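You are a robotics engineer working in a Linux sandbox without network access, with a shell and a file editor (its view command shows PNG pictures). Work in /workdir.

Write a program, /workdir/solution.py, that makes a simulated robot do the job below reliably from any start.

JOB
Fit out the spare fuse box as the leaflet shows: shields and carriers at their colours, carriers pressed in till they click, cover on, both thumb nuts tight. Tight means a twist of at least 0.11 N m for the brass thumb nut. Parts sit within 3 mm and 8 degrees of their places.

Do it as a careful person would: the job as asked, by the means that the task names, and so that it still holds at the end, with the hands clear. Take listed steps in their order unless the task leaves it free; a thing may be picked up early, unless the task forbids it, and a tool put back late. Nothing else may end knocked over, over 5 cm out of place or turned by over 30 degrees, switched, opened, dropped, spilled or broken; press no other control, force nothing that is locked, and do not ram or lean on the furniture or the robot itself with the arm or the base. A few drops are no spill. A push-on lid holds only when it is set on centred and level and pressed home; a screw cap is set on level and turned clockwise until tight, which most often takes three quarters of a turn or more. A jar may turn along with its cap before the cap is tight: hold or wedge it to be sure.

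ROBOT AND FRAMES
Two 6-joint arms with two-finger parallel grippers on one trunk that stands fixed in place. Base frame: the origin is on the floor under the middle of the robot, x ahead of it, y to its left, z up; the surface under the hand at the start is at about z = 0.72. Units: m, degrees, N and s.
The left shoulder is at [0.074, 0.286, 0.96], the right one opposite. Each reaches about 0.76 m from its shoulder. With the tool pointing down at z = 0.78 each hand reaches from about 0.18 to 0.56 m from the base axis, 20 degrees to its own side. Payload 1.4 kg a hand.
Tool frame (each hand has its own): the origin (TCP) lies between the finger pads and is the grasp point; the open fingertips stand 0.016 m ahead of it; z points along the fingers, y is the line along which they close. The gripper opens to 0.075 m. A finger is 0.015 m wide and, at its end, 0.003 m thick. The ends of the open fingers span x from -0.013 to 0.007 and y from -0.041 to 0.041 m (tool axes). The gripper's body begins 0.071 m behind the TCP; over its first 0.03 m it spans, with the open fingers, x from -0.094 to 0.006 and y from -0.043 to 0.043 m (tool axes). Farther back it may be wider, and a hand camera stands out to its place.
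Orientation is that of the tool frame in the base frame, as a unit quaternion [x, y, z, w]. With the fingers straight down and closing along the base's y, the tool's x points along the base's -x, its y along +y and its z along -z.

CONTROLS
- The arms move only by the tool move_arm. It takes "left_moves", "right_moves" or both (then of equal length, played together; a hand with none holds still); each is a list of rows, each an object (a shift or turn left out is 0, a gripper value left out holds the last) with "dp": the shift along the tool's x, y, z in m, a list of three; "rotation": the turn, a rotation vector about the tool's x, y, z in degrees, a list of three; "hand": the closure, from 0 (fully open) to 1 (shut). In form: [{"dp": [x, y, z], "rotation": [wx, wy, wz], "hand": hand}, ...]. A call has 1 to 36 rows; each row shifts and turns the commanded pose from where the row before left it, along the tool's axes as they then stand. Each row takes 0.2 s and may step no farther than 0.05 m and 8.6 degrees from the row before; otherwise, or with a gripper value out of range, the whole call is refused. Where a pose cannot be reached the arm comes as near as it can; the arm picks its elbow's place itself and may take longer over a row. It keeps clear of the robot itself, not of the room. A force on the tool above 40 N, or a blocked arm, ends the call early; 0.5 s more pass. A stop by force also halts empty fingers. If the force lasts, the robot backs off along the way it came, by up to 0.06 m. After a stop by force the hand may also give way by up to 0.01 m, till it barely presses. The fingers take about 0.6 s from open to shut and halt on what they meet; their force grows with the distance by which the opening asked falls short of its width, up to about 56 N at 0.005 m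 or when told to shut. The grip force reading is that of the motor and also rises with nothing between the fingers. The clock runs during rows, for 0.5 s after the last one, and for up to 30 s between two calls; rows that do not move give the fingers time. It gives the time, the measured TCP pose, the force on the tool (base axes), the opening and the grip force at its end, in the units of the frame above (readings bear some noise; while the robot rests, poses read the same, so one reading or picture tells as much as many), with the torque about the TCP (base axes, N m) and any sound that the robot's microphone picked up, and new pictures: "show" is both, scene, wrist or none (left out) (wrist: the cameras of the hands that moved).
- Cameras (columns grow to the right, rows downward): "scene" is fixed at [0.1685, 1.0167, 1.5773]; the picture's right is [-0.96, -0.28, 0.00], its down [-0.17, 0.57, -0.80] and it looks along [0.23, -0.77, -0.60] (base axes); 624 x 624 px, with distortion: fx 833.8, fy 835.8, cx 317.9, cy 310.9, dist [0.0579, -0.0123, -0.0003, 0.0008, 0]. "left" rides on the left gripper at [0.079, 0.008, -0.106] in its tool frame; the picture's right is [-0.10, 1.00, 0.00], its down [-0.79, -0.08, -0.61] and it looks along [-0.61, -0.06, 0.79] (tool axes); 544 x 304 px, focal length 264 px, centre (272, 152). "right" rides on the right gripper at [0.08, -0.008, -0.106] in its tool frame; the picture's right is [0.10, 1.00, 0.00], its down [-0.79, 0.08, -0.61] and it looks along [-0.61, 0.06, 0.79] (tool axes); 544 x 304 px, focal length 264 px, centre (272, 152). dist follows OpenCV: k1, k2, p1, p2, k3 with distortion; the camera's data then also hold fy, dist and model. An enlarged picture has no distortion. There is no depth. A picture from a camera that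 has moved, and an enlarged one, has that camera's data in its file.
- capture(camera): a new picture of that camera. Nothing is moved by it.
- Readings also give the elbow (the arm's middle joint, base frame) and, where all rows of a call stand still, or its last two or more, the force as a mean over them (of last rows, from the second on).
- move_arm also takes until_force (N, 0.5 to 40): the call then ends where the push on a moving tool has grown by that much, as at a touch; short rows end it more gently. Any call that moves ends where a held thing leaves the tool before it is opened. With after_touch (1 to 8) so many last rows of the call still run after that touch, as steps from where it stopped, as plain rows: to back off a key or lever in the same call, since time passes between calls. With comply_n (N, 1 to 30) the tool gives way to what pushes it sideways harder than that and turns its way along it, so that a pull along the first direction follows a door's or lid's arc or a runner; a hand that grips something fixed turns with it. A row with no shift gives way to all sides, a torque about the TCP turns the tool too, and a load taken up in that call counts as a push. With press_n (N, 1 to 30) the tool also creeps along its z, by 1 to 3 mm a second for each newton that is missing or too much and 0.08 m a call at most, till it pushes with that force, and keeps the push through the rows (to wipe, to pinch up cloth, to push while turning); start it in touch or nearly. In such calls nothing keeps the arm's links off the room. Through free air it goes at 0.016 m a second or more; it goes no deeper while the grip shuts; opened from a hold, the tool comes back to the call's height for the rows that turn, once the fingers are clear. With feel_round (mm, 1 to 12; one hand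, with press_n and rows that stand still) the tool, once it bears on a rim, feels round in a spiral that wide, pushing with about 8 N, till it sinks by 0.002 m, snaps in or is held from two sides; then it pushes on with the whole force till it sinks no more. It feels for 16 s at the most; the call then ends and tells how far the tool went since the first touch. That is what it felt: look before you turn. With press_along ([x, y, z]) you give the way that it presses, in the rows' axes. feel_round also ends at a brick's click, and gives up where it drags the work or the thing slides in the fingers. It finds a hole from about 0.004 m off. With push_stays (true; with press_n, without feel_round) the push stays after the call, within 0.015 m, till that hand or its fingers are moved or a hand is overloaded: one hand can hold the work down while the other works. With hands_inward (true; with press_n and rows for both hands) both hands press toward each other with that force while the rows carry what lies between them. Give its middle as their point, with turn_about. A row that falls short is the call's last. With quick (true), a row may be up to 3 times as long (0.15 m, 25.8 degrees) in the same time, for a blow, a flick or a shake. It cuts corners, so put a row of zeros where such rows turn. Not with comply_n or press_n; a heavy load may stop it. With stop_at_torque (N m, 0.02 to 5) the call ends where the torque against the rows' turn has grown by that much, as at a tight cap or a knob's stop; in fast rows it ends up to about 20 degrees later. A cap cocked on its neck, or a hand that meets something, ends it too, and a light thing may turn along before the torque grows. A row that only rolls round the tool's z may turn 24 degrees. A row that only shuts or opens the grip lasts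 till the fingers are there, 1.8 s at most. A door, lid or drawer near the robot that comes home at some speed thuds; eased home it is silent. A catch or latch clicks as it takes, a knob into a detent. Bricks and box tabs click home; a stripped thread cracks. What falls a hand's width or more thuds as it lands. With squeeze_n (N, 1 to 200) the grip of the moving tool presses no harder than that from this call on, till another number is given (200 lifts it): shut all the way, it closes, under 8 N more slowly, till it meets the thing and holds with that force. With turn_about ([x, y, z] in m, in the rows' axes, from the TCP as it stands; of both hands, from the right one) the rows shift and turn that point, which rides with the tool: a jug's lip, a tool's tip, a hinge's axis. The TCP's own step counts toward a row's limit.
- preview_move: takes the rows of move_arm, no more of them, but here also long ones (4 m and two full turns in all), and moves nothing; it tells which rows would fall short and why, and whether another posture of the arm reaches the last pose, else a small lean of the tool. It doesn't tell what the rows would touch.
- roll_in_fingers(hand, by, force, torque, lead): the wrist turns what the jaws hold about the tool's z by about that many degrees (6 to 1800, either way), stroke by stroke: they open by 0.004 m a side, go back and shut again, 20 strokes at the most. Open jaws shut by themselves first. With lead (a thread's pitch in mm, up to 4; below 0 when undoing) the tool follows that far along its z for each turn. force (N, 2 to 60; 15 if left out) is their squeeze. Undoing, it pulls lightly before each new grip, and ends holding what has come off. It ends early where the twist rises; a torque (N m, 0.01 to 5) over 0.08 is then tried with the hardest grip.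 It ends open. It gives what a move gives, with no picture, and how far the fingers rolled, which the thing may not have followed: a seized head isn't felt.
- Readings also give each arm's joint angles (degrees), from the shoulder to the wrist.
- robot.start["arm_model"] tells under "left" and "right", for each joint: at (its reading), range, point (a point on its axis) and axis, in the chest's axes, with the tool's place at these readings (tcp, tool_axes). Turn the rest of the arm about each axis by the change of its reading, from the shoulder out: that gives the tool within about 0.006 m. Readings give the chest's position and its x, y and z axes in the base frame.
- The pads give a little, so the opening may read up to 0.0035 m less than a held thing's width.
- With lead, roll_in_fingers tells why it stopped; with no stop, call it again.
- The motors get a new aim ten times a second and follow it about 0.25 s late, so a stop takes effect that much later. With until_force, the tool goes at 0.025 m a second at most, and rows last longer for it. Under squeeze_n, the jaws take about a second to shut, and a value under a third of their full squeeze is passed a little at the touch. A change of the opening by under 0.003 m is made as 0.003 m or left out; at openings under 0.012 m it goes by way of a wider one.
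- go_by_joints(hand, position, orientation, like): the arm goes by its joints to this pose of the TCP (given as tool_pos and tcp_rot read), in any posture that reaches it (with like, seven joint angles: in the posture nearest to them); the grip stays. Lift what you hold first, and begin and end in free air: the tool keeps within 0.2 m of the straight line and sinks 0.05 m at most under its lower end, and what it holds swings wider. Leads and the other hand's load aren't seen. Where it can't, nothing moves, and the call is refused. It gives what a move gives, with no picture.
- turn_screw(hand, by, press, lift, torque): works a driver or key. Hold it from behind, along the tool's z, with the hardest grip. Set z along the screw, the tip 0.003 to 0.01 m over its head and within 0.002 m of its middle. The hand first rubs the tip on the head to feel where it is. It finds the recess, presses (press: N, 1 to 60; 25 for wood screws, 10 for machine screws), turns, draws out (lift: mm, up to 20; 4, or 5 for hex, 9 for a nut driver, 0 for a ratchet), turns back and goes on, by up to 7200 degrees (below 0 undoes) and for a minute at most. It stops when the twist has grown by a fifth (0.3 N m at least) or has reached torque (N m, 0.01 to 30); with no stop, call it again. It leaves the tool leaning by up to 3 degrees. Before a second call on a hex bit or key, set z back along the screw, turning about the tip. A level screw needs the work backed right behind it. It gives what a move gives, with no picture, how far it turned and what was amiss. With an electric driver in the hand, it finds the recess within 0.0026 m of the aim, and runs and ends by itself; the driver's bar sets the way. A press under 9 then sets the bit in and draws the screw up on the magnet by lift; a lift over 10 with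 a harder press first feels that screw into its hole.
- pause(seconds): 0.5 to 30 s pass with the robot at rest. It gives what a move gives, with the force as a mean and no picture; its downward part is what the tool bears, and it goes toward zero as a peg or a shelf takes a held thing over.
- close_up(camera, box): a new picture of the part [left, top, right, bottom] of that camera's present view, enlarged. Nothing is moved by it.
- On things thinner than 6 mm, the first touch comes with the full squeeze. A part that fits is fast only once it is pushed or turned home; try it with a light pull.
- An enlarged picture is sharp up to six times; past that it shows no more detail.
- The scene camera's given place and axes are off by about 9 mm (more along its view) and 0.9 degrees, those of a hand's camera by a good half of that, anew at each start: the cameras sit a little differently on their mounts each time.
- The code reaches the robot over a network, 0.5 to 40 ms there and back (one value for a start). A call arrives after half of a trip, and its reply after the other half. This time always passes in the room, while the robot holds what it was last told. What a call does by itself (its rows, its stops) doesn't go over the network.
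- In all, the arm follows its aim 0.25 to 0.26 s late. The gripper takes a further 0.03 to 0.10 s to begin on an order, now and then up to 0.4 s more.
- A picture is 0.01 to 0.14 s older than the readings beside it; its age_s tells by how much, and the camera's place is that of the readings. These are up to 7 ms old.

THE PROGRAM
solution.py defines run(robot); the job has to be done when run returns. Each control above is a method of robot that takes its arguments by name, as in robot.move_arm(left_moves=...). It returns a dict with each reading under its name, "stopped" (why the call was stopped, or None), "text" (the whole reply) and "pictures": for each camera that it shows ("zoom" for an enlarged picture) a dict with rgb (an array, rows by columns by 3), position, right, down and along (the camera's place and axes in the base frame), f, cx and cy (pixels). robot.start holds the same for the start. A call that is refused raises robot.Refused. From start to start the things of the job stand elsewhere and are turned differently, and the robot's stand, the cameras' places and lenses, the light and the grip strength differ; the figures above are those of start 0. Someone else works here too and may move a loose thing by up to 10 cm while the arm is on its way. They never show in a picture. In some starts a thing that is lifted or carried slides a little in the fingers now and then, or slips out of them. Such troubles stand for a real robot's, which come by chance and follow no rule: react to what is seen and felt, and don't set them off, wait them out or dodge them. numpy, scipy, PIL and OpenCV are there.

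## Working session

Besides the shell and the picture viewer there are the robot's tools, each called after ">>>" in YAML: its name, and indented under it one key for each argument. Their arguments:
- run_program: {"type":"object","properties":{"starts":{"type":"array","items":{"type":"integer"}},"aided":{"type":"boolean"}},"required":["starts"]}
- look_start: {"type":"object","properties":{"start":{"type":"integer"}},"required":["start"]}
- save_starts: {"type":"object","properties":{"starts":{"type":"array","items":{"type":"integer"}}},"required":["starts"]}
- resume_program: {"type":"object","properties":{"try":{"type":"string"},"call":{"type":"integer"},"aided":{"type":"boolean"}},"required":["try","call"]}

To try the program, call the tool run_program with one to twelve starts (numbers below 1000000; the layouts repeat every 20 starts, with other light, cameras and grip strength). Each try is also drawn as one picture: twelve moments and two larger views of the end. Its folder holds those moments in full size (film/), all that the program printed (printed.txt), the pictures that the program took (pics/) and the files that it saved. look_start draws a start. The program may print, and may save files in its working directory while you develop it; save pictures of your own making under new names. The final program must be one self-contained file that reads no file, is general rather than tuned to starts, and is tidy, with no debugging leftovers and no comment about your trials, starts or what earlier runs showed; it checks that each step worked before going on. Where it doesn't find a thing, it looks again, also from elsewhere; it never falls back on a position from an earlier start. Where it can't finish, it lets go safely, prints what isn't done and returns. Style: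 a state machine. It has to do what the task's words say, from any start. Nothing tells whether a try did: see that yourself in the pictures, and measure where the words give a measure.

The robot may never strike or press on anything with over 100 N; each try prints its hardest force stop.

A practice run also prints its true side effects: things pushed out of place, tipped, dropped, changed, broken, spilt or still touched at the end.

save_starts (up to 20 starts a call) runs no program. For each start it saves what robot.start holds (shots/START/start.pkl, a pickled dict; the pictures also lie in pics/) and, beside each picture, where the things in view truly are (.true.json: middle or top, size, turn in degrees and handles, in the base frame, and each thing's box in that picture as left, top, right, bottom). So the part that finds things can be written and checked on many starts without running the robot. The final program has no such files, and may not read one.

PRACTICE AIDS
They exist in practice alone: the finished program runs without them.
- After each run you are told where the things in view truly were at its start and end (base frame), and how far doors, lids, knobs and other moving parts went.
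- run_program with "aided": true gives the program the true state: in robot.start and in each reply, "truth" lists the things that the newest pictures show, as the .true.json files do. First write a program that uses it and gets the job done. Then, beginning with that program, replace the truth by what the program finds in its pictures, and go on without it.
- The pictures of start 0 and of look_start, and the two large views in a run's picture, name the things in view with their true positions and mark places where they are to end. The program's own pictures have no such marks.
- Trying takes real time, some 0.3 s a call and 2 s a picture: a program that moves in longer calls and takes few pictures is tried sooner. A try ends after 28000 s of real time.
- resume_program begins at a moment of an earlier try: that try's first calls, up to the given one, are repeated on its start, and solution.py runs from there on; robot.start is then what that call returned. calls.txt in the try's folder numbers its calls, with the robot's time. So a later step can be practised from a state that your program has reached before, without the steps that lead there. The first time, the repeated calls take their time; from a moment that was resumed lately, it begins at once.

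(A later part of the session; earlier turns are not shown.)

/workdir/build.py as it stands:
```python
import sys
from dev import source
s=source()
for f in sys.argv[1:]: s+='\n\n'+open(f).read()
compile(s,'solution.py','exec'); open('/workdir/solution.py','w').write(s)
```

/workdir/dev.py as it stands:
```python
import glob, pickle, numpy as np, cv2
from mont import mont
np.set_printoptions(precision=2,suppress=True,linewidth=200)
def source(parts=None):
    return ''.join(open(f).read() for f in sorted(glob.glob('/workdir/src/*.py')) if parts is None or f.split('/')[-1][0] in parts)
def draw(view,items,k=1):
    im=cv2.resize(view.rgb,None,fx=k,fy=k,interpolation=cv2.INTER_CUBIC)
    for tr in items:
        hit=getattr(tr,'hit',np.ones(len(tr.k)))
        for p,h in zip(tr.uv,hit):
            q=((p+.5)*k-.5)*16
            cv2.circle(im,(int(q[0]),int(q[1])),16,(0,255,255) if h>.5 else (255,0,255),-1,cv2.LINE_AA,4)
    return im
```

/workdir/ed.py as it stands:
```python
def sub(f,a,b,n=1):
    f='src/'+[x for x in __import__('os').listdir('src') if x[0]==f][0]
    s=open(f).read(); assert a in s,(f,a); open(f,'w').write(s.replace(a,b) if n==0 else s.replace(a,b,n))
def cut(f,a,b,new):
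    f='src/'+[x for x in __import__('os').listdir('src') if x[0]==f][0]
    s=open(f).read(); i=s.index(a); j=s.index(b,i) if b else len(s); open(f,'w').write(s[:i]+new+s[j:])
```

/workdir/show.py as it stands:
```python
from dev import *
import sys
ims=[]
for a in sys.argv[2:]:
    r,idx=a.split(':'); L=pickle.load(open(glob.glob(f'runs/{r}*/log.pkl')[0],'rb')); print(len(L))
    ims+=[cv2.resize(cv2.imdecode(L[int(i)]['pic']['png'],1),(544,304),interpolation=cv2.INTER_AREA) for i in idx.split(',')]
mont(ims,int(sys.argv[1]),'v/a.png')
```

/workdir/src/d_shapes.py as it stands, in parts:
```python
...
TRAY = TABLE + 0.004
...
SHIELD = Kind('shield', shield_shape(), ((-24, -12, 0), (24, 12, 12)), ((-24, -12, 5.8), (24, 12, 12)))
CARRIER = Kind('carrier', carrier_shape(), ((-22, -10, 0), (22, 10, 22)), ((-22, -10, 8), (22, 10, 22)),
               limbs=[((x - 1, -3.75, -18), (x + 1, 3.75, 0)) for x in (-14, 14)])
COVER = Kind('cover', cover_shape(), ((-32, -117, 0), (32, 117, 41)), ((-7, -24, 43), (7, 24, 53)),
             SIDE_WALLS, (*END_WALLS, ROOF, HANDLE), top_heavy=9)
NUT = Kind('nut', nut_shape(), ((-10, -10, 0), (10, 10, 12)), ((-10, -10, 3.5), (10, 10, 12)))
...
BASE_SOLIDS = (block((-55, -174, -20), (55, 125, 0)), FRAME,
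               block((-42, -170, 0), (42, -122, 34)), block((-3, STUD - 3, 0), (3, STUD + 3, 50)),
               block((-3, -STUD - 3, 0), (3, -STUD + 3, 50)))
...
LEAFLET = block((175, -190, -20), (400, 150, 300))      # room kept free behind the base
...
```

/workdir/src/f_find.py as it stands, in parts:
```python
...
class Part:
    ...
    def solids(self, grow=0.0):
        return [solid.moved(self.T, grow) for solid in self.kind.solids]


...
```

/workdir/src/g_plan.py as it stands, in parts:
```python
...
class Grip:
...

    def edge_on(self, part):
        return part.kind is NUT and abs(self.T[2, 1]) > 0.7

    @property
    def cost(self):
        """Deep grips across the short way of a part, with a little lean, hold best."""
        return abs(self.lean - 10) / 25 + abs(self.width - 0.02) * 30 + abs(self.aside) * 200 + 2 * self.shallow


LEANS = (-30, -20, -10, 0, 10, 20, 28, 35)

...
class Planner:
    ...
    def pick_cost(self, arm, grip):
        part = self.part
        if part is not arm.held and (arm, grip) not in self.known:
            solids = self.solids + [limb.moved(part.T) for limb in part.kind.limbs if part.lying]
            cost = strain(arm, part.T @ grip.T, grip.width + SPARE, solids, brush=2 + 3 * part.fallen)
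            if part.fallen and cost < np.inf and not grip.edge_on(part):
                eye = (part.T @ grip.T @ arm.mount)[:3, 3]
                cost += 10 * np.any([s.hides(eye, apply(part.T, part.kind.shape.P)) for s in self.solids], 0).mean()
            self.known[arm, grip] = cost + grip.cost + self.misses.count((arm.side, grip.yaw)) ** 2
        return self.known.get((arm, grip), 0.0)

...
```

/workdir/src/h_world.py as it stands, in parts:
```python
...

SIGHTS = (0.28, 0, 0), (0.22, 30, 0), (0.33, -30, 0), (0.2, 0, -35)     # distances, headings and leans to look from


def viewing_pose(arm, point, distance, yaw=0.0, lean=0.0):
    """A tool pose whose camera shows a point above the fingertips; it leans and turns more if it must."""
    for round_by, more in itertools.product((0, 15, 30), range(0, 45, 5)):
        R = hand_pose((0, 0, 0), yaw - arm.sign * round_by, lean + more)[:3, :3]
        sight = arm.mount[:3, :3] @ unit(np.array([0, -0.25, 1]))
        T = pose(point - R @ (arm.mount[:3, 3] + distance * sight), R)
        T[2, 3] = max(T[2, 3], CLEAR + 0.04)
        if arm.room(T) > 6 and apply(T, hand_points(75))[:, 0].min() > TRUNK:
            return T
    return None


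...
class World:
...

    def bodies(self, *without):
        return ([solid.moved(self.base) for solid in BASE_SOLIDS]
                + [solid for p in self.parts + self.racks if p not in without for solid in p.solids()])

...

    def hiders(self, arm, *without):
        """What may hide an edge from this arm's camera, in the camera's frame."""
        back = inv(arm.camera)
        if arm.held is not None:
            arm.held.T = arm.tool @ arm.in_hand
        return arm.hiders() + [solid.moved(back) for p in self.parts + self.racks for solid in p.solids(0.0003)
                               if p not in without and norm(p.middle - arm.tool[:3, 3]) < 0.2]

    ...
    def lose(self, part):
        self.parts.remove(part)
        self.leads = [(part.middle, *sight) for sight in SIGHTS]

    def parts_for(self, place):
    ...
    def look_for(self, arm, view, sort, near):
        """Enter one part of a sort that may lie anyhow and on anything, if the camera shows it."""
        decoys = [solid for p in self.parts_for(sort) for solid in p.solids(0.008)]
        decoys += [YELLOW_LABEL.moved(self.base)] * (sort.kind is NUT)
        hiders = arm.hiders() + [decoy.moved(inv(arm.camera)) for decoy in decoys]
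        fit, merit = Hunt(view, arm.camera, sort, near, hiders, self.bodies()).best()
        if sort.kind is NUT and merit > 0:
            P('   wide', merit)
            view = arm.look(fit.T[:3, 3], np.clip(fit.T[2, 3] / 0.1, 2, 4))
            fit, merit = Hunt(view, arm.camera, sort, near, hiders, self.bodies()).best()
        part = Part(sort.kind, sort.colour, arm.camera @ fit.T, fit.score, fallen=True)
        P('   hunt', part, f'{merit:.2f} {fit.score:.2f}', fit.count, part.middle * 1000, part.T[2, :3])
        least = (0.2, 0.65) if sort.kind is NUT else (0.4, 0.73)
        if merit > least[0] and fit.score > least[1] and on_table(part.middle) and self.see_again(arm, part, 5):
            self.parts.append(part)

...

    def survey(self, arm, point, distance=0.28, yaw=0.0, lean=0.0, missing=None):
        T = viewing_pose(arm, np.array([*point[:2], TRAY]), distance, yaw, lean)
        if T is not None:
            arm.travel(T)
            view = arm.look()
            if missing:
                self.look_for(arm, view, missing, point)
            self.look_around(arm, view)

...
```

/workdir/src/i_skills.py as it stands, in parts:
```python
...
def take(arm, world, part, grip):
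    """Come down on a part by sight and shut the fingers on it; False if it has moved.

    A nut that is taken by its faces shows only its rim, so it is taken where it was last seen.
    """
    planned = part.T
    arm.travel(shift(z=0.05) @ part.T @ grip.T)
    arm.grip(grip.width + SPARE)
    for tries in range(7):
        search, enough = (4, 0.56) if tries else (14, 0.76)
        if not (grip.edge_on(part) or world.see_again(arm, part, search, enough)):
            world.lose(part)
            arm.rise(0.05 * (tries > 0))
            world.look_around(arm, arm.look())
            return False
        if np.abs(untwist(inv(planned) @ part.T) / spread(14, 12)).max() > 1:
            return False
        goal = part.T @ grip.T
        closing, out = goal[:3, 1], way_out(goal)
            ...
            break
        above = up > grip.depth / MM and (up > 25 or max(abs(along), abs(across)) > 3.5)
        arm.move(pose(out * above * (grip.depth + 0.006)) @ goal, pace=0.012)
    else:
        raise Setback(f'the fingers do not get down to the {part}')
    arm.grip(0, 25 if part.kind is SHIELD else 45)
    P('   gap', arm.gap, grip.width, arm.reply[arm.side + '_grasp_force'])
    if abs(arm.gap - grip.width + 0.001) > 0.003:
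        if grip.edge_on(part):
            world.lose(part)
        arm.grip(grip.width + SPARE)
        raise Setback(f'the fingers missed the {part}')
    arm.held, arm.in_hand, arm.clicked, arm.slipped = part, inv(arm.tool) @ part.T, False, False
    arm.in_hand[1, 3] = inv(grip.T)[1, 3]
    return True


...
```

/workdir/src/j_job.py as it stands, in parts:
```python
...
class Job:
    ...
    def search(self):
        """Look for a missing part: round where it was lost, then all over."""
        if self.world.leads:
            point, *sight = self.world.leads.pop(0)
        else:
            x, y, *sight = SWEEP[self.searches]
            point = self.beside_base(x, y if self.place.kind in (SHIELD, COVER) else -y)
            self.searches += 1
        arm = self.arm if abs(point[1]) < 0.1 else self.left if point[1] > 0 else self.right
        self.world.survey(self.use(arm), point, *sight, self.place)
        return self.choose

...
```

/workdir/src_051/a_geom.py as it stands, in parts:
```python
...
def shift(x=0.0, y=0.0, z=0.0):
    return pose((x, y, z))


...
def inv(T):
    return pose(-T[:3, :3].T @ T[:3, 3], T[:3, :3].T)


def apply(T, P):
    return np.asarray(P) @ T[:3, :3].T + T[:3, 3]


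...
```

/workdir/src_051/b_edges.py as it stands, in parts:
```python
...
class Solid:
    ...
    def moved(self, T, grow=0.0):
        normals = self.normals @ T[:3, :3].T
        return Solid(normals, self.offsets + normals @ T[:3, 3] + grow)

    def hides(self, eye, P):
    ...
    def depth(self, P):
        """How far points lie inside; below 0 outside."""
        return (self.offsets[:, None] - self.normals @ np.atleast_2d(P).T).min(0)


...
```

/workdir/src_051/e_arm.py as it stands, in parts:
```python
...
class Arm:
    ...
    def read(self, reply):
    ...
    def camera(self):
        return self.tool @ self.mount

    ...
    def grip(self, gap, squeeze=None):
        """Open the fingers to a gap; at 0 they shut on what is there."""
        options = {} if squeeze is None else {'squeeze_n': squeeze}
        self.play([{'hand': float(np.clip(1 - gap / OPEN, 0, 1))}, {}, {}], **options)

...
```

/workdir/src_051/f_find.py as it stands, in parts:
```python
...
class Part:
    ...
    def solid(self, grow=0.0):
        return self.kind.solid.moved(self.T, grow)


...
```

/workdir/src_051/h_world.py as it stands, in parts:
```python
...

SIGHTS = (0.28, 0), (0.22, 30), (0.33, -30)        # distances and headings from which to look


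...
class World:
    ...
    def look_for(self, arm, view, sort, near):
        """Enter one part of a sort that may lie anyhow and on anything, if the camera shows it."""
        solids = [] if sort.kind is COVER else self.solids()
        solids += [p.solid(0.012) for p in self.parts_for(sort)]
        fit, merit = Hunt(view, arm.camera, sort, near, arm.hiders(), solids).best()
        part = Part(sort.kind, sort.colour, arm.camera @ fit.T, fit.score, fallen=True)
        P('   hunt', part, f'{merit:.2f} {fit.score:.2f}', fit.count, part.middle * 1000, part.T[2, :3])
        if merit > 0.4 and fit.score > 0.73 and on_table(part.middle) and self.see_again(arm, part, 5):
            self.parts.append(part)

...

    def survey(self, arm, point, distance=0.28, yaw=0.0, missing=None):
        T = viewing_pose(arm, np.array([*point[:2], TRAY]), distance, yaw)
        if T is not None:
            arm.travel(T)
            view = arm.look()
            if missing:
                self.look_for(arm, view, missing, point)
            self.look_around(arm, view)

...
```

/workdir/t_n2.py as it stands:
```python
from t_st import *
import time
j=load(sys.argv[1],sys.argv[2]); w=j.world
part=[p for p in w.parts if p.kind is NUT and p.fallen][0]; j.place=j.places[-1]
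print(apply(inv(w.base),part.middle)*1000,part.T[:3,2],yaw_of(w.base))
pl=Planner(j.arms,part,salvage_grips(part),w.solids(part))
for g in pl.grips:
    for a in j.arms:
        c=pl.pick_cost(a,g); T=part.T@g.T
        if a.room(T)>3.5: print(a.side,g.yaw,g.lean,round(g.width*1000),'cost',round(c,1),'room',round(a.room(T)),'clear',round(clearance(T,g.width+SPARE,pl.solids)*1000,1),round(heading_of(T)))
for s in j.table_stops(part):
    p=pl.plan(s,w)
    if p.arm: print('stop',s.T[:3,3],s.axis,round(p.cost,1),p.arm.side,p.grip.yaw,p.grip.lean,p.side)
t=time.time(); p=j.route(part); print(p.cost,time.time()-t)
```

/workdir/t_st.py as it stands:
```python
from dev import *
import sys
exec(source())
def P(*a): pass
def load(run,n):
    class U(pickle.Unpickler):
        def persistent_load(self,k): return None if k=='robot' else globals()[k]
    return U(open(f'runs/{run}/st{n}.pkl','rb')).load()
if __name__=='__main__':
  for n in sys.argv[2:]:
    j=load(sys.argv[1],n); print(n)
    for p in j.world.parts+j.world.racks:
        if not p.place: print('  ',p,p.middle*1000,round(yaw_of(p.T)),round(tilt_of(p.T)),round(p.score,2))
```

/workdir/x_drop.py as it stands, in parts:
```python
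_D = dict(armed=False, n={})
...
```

```bash
cd /workdir && for r in 058_start314 060_start306; do grep -v '^#\|base\|off\|held' runs/$r/log.txt | head -34 | cut -c1-120; echo ======; done; python3 - <<'E'
import pickle
L=pickle.load(open('runs/058_start314/log.pkl','rb')); print([(i,l['zoom'],round(l['camera'][2,2],2)) for i,l in enumerate(L)][:10])
E
```

```text
resume ('051_start314', 545)
@ call 545
   wide 0.07391613339582748
   hunt brass nut 0.03 0.53 25 [492.44 305.56 737.05] [-0.01  1.    0.03]
@ call 548
   wide 0.05125762109863791
   hunt brass nut 0.01 0.65 23 [383.3  295.54 794.84] [-0.01  1.    0.06]
@ call 551
   wide 0.01695836558477686
   hunt brass nut -0.01 0.77 14 [458.36 163.08 771.92] [0.01 1.   0.08]
@ call 554
   wide 0.14681730562147993
   hunt brass nut 0.04 0.38 85 [468.13 138.91 729.62] [-0.01  0.98  0.18]
@ call 557
   hunt brass nut -0.01 0.77 23 [421.31  60.3  789.05] [-0.01  1.    0.02]
@ call 560
   wide 0.09642391581302984
   hunt brass nut -0.07 0.79 18 [739.23   3.11 741.54] [0.01 0.96 0.27]
@ call 563
   wide 0.06430714582957361
   hunt brass nut -0.01 0.78 13 [442.8  118.9  745.78] [0.01 0.99 0.1 ]
@ call 566
   wide 0.08579319844023409
   hunt brass nut 0.05 0.61 48 [715.2   34.19 738.42] [0.02 0.5  0.87]
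@ call 569
   hunt brass nut -0.05 0.39 85 [343.32  13.49 734.81] [-0.05  0.01  1.  ]
@ call 571
   hunt brass nut -0.03 0.57 32 [580.   -65.35 738.1 ] [0.01 1.   0.06]
@ call 573
   hunt brass nut -0.01 0.54 34 [451.01 240.09 791.07] [0.01 0.99 0.17]
======
resume ('051_start306', 526)
@ call 526
   wide 0.21205414948690507
   hunt brass nut 0.30 0.73 86 [689.01  65.3  733.92] [-0.03  1.   -0.02]
   see brass nut 0.67 [-0.11 -0.28 -0.01 -3.16  1.84 -0.11]
@ call 530
!! no arm can bring a part for the brass nut
@ call 532
!! no arm can bring a part for the brass nut
@ call 534
!! no arm can bring a part for the brass nut
@ call 536
   wide 0.32811512380069563
   hunt brass nut 0.51 0.73 85 [693.63  57.18 732.32] [-0.07  1.    0.02]
   see brass nut 0.76 [-2.06 -1.56  1.12 -1.26 -1.23 -1.19]
@ call 541
@ call 541
   wide 0.23389788391179783
   hunt brass nut 0.07 0.66 76 [806.05 -55.01 738.05] [0.   0.29 0.96]
@ call 544
@ call 544
   wide 0.31574383976582765
   hunt brass nut 0.58 0.74 85 [ 534.58 -207.47  728.76] [-0.   -0.01  1.  ]
   see brass nut 0.78 [-1.63 -0.77 -1.67  5.67  0.84 -0.66]
@ call 548
== brass nut -> brass nut right 1.9 270 10 0
   see brass nut 0.78 [-4.91 -4.67  1.8  -7.17 -2.12  0.07]
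   see brass nut 0.76 [-0.97  1.77 -2.41  0.14 -0.09  2.65]
   see brass nut 0.76 [ 0.04  1.25  1.    3.53  1.21 -0.99]
   see brass nut 0.75 [ 0.41 -2.39  1.32  0.15  1.24 -3.56]
   see brass nut 0.77 [ 0.17  0.02  1.63  0.41 -0.75 -0.7 ]
   gap 0.0178 0.02 42.5
  nut [0. 0.] [0. 0.] [-1.99  3.09  8.54] [-0.19  3.2   6.66] False 8.0
  pull 12.427266458435504
======
[(0, False, np.float64(-0.79)), (1, True, np.float64(-0.79)), (2, False, np.float64(-0.79)), (3, True, np.float64(-0.79)), (4, False, np.float64(-0.79)), (5, True, np.float64(-0.79)), (6, False, np.float64(-0.84)), (7, True, np.float64(-0.84)), (8, False, np.float64(-0.78)), (9, False, np.float64(-0.79))]
```

```bash
cd /workdir && python3 show.py 2 058:6,7 060:3,4; OMP_NUM_THREADS=1 python3 t_n2.py 060_start306 530
```

```text
18
25
[227.94   7.14  -6.16] [0.19 0.98 0.03] 2.6280817616986067
inf 0.33713364601135254
```

View /workdir/v/a.png

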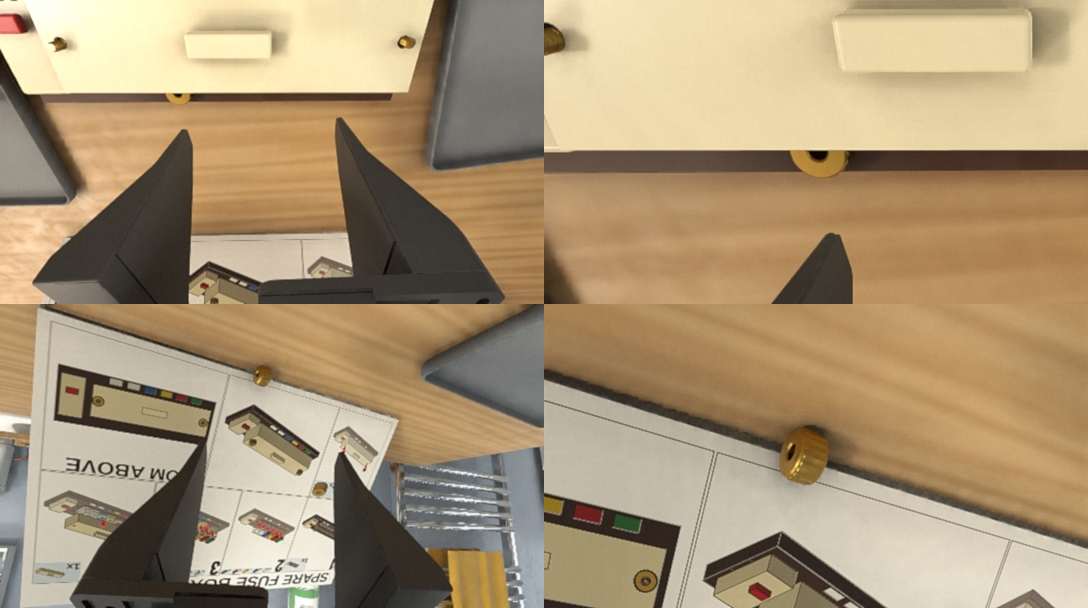

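```bash
cd /workdir && cat > e1.py <<'E'
from ed import *
cut('h',"SIGHTS = ","\n\n\ndef viewing_pose","""SIGHTS = (0.28, 0), (0.22, 30), (0.33, -30)        # distances and headings from which to look
SIDE_SIGHTS = (0.22, 80), (0.22, -80)              # these show what lies behind the base""")
sub('h',"""distance=0.28, yaw=0.0, lean=0.0, missing=None):
        T = viewing_pose(arm, np.array([*point[:2], TRAY]), distance, yaw, lean)""","""distance=0.28, yaw=0.0, missing=None):
        T = viewing_pose(arm, np.array([*point[:2], TRAY]), distance, yaw)""")
sub('h',"""        self.leads = [(part.middle, *sight) for sight in SIGHTS]
""","""        behind = apply(self.base, (0.06, 0, 0))
        self.leads = [(part.middle, *sight) for sight in SIGHTS] + [(behind, *sight) for sight in SIDE_SIGHTS]
""")
cut('h',"    def bodies(self","    def hiders(",'''    def solids(self, part=None):
        """Everything known to be in the way of a hand that fetches this part, or a lost one."""
        leaflet = LEAFLET.moved(shift(x=0.045 * (part is None or part.fallen)))
        return ([solid.moved(self.base) for solid in (*BASE_SOLIDS, leaflet)]
                + [solid for p in self.parts + self.racks if p is not part for solid in p.solids()])

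''')
sub('h',"self.bodies()","self.solids()",0)
sub('g',"""    def edge_on(self, part):
        return part.kind is NUT and abs(self.T[2, 1]) > 0.7

""","""    def edge_on(self, part):
        \"\"\"Whether the camera shows nothing but a nut's rim.\"\"\"
        return part.kind is NUT and abs(self.T[2, 1]) > 0.7

    def hidden(self, arm, part, solids):
        \"\"\"The share of a fallen part that other things hide from the camera.\"\"\"
        eye, P = (part.T @ self.T @ arm.mount)[:3, 3], apply(part.T, part.kind.shape.P)
        return part.fallen and np.any([s.hides(eye, P) & (s.depth(P) < 0) for s in solids], axis=0).mean()

""")
cut('g',"            if part.fallen and cost < np.inf","            self.known[arm, grip] = cost","""            if cost < np.inf:
                cost += 10 * grip.hidden(arm, part, self.solids)
""")
sub('i',"    A nut that is taken by its faces shows only its rim, so it is taken where it was last seen.\n",
"    A fallen part that can't be made out from there is taken where the search has just shown it.\n")
sub('i',"    planned = part.T\n","    planned, blind = part.T, grip.edge_on(part) or grip.hidden(arm, part, world.solids(part)) > 0.5\n")
sub('i',"if not (grip.edge_on(part) or world","if not (blind or world")
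sub('i',"        if grip.edge_on(part):\n            world.lose","        if blind:\n            world.lose")
sub('j',"""        arm = self.arm if abs(point[1]) < 0.1 else self.left if point[1] > 0 else self.right
""","""        side = point[1] - 0.2 * np.sin(np.radians(sight[1]))
        arm = self.arm if abs(side) < 0.1 else self.left if side > 0 else self.right
""")
E
python3 e1.py; cat x_drop.py | head -12
cat > t_n4.py <<'E'
from t_st import *
for r,c in (('051_start314',545),('051_start304',574),('051_start312',794),('051_start310',597)):
    j=load(r,c); w=j.world; p=apply(w.base,(0.06,0,0)); p[2]=TRAY
    for d,y in SIDE_SIGHTS:
        for a in j.arms:
            T=viewing_pose(a,p,d,y)
            print(r,y,a.side,round(p[1]-0.2*np.sin(np.radians(y)),2),None if T is None else (apply(inv(w.base),(T@a.mount)[:3,3])*1000).round())
E
python3 t_n4.py
```

```text
_D = dict(armed=False, n={})
def _prep(job):
    seed = int(job.left.wide.rgb.astype(np.int64).sum())
    _D['rng'] = np.random.default_rng(seed)
    _D['kinds'] = [{SHIELD: (0.8, 1), COVER: (0.7, 1)}, {CARRIER: (0.6, 1)}, {NUT: (0.7, 3), COVER: (0.6, 2), CARRIER: (0.15, 1)}][seed % 3]
    P('drop kinds', [k.name for k in _D['kinds']])
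_travel = Arm.travel
def _travel2(self, goal):
    if self.held and self.held.kind in _D['kinds'] and norm((goal - self.tool)[:2, 3]) > 0.05:
        p, most = _D['kinds'][self.held.kind]; key = str(self.held)
        if _D['n'].get(key, 0) < most * (2 if key in ('brass nut', 'white shield', 'white carrier') else 1) and _D['rng'].random() < p:
051_start314 80 left 0.0 [ 44. -89. 208.]
051_start314 80 right 0.0 [  52. -189.  151.]
051_start314 -80 left 0.4 [ 47.  86. 209.]
051_start314 -80 right 0.4 None
051_start304 80 left -0.19 None
051_start304 80 right -0.19 [  41. -138.  193.]
051_start304 -80 left 0.2 [ 45. 149. 187.]
051_start304 -80 right 0.2 None
051_start312 80 left -0.05 [ 36. -84. 220.]
051_start312 80 right -0.05 [  35. -195.  136.]
051_start312 -80 left 0.35 [ 48. 137. 195.]
051_start312 -80 right 0.35 None
051_start310 80 left -0.19 None
051_start310 80 right -0.19 [  18. -173.  157.]
051_start310 -80 left 0.2 [ 58. 185. 149.]
051_start310 -80 right 0.2 None
```

```bash
cd /workdir && python3 - <<'E'
s=open('x_drop.py').read()
i=s.index("    _D['kinds'] = ["); j=s.index("\n",i)
open('x_drop.py','w').write(s[:i]+"    _D['kinds'] = [{SHIELD: (0.4, 1), NUT: (0.4, 1)}, {CARRIER: (0.25, 1), NUT: (0.4, 1)}, {NUT: (0.6, 1), COVER: (0.6, 1)}][seed % 3]"+s[j:])
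E
rm -f runs/051_*/log.pkl; cp -r src src_061; python3 build.py devhooks.py x_drop.py; python3 lint.py | grep -v "unused local"; OMP_NUM_THREADS=1 python3 t_n2.py 053_start310 604 | tail -1; OMP_NUM_THREADS=1 python3 t_n1.py 2 309
```

```text
unused globals {'_time', 'run'}
unused methods []
unused attrs set()
6.938133180563311 7.357710361480713
309 0 0.62 0.69 86 [476.55  35.38 784.42] 3 err [ 5.55 21.38 -2.58] 5.9s
309 1 0.54 0.69 86 [478.13  35.77 783.63] 3 err [ 7.13 21.77 -3.37] 6.0s
186.36
```

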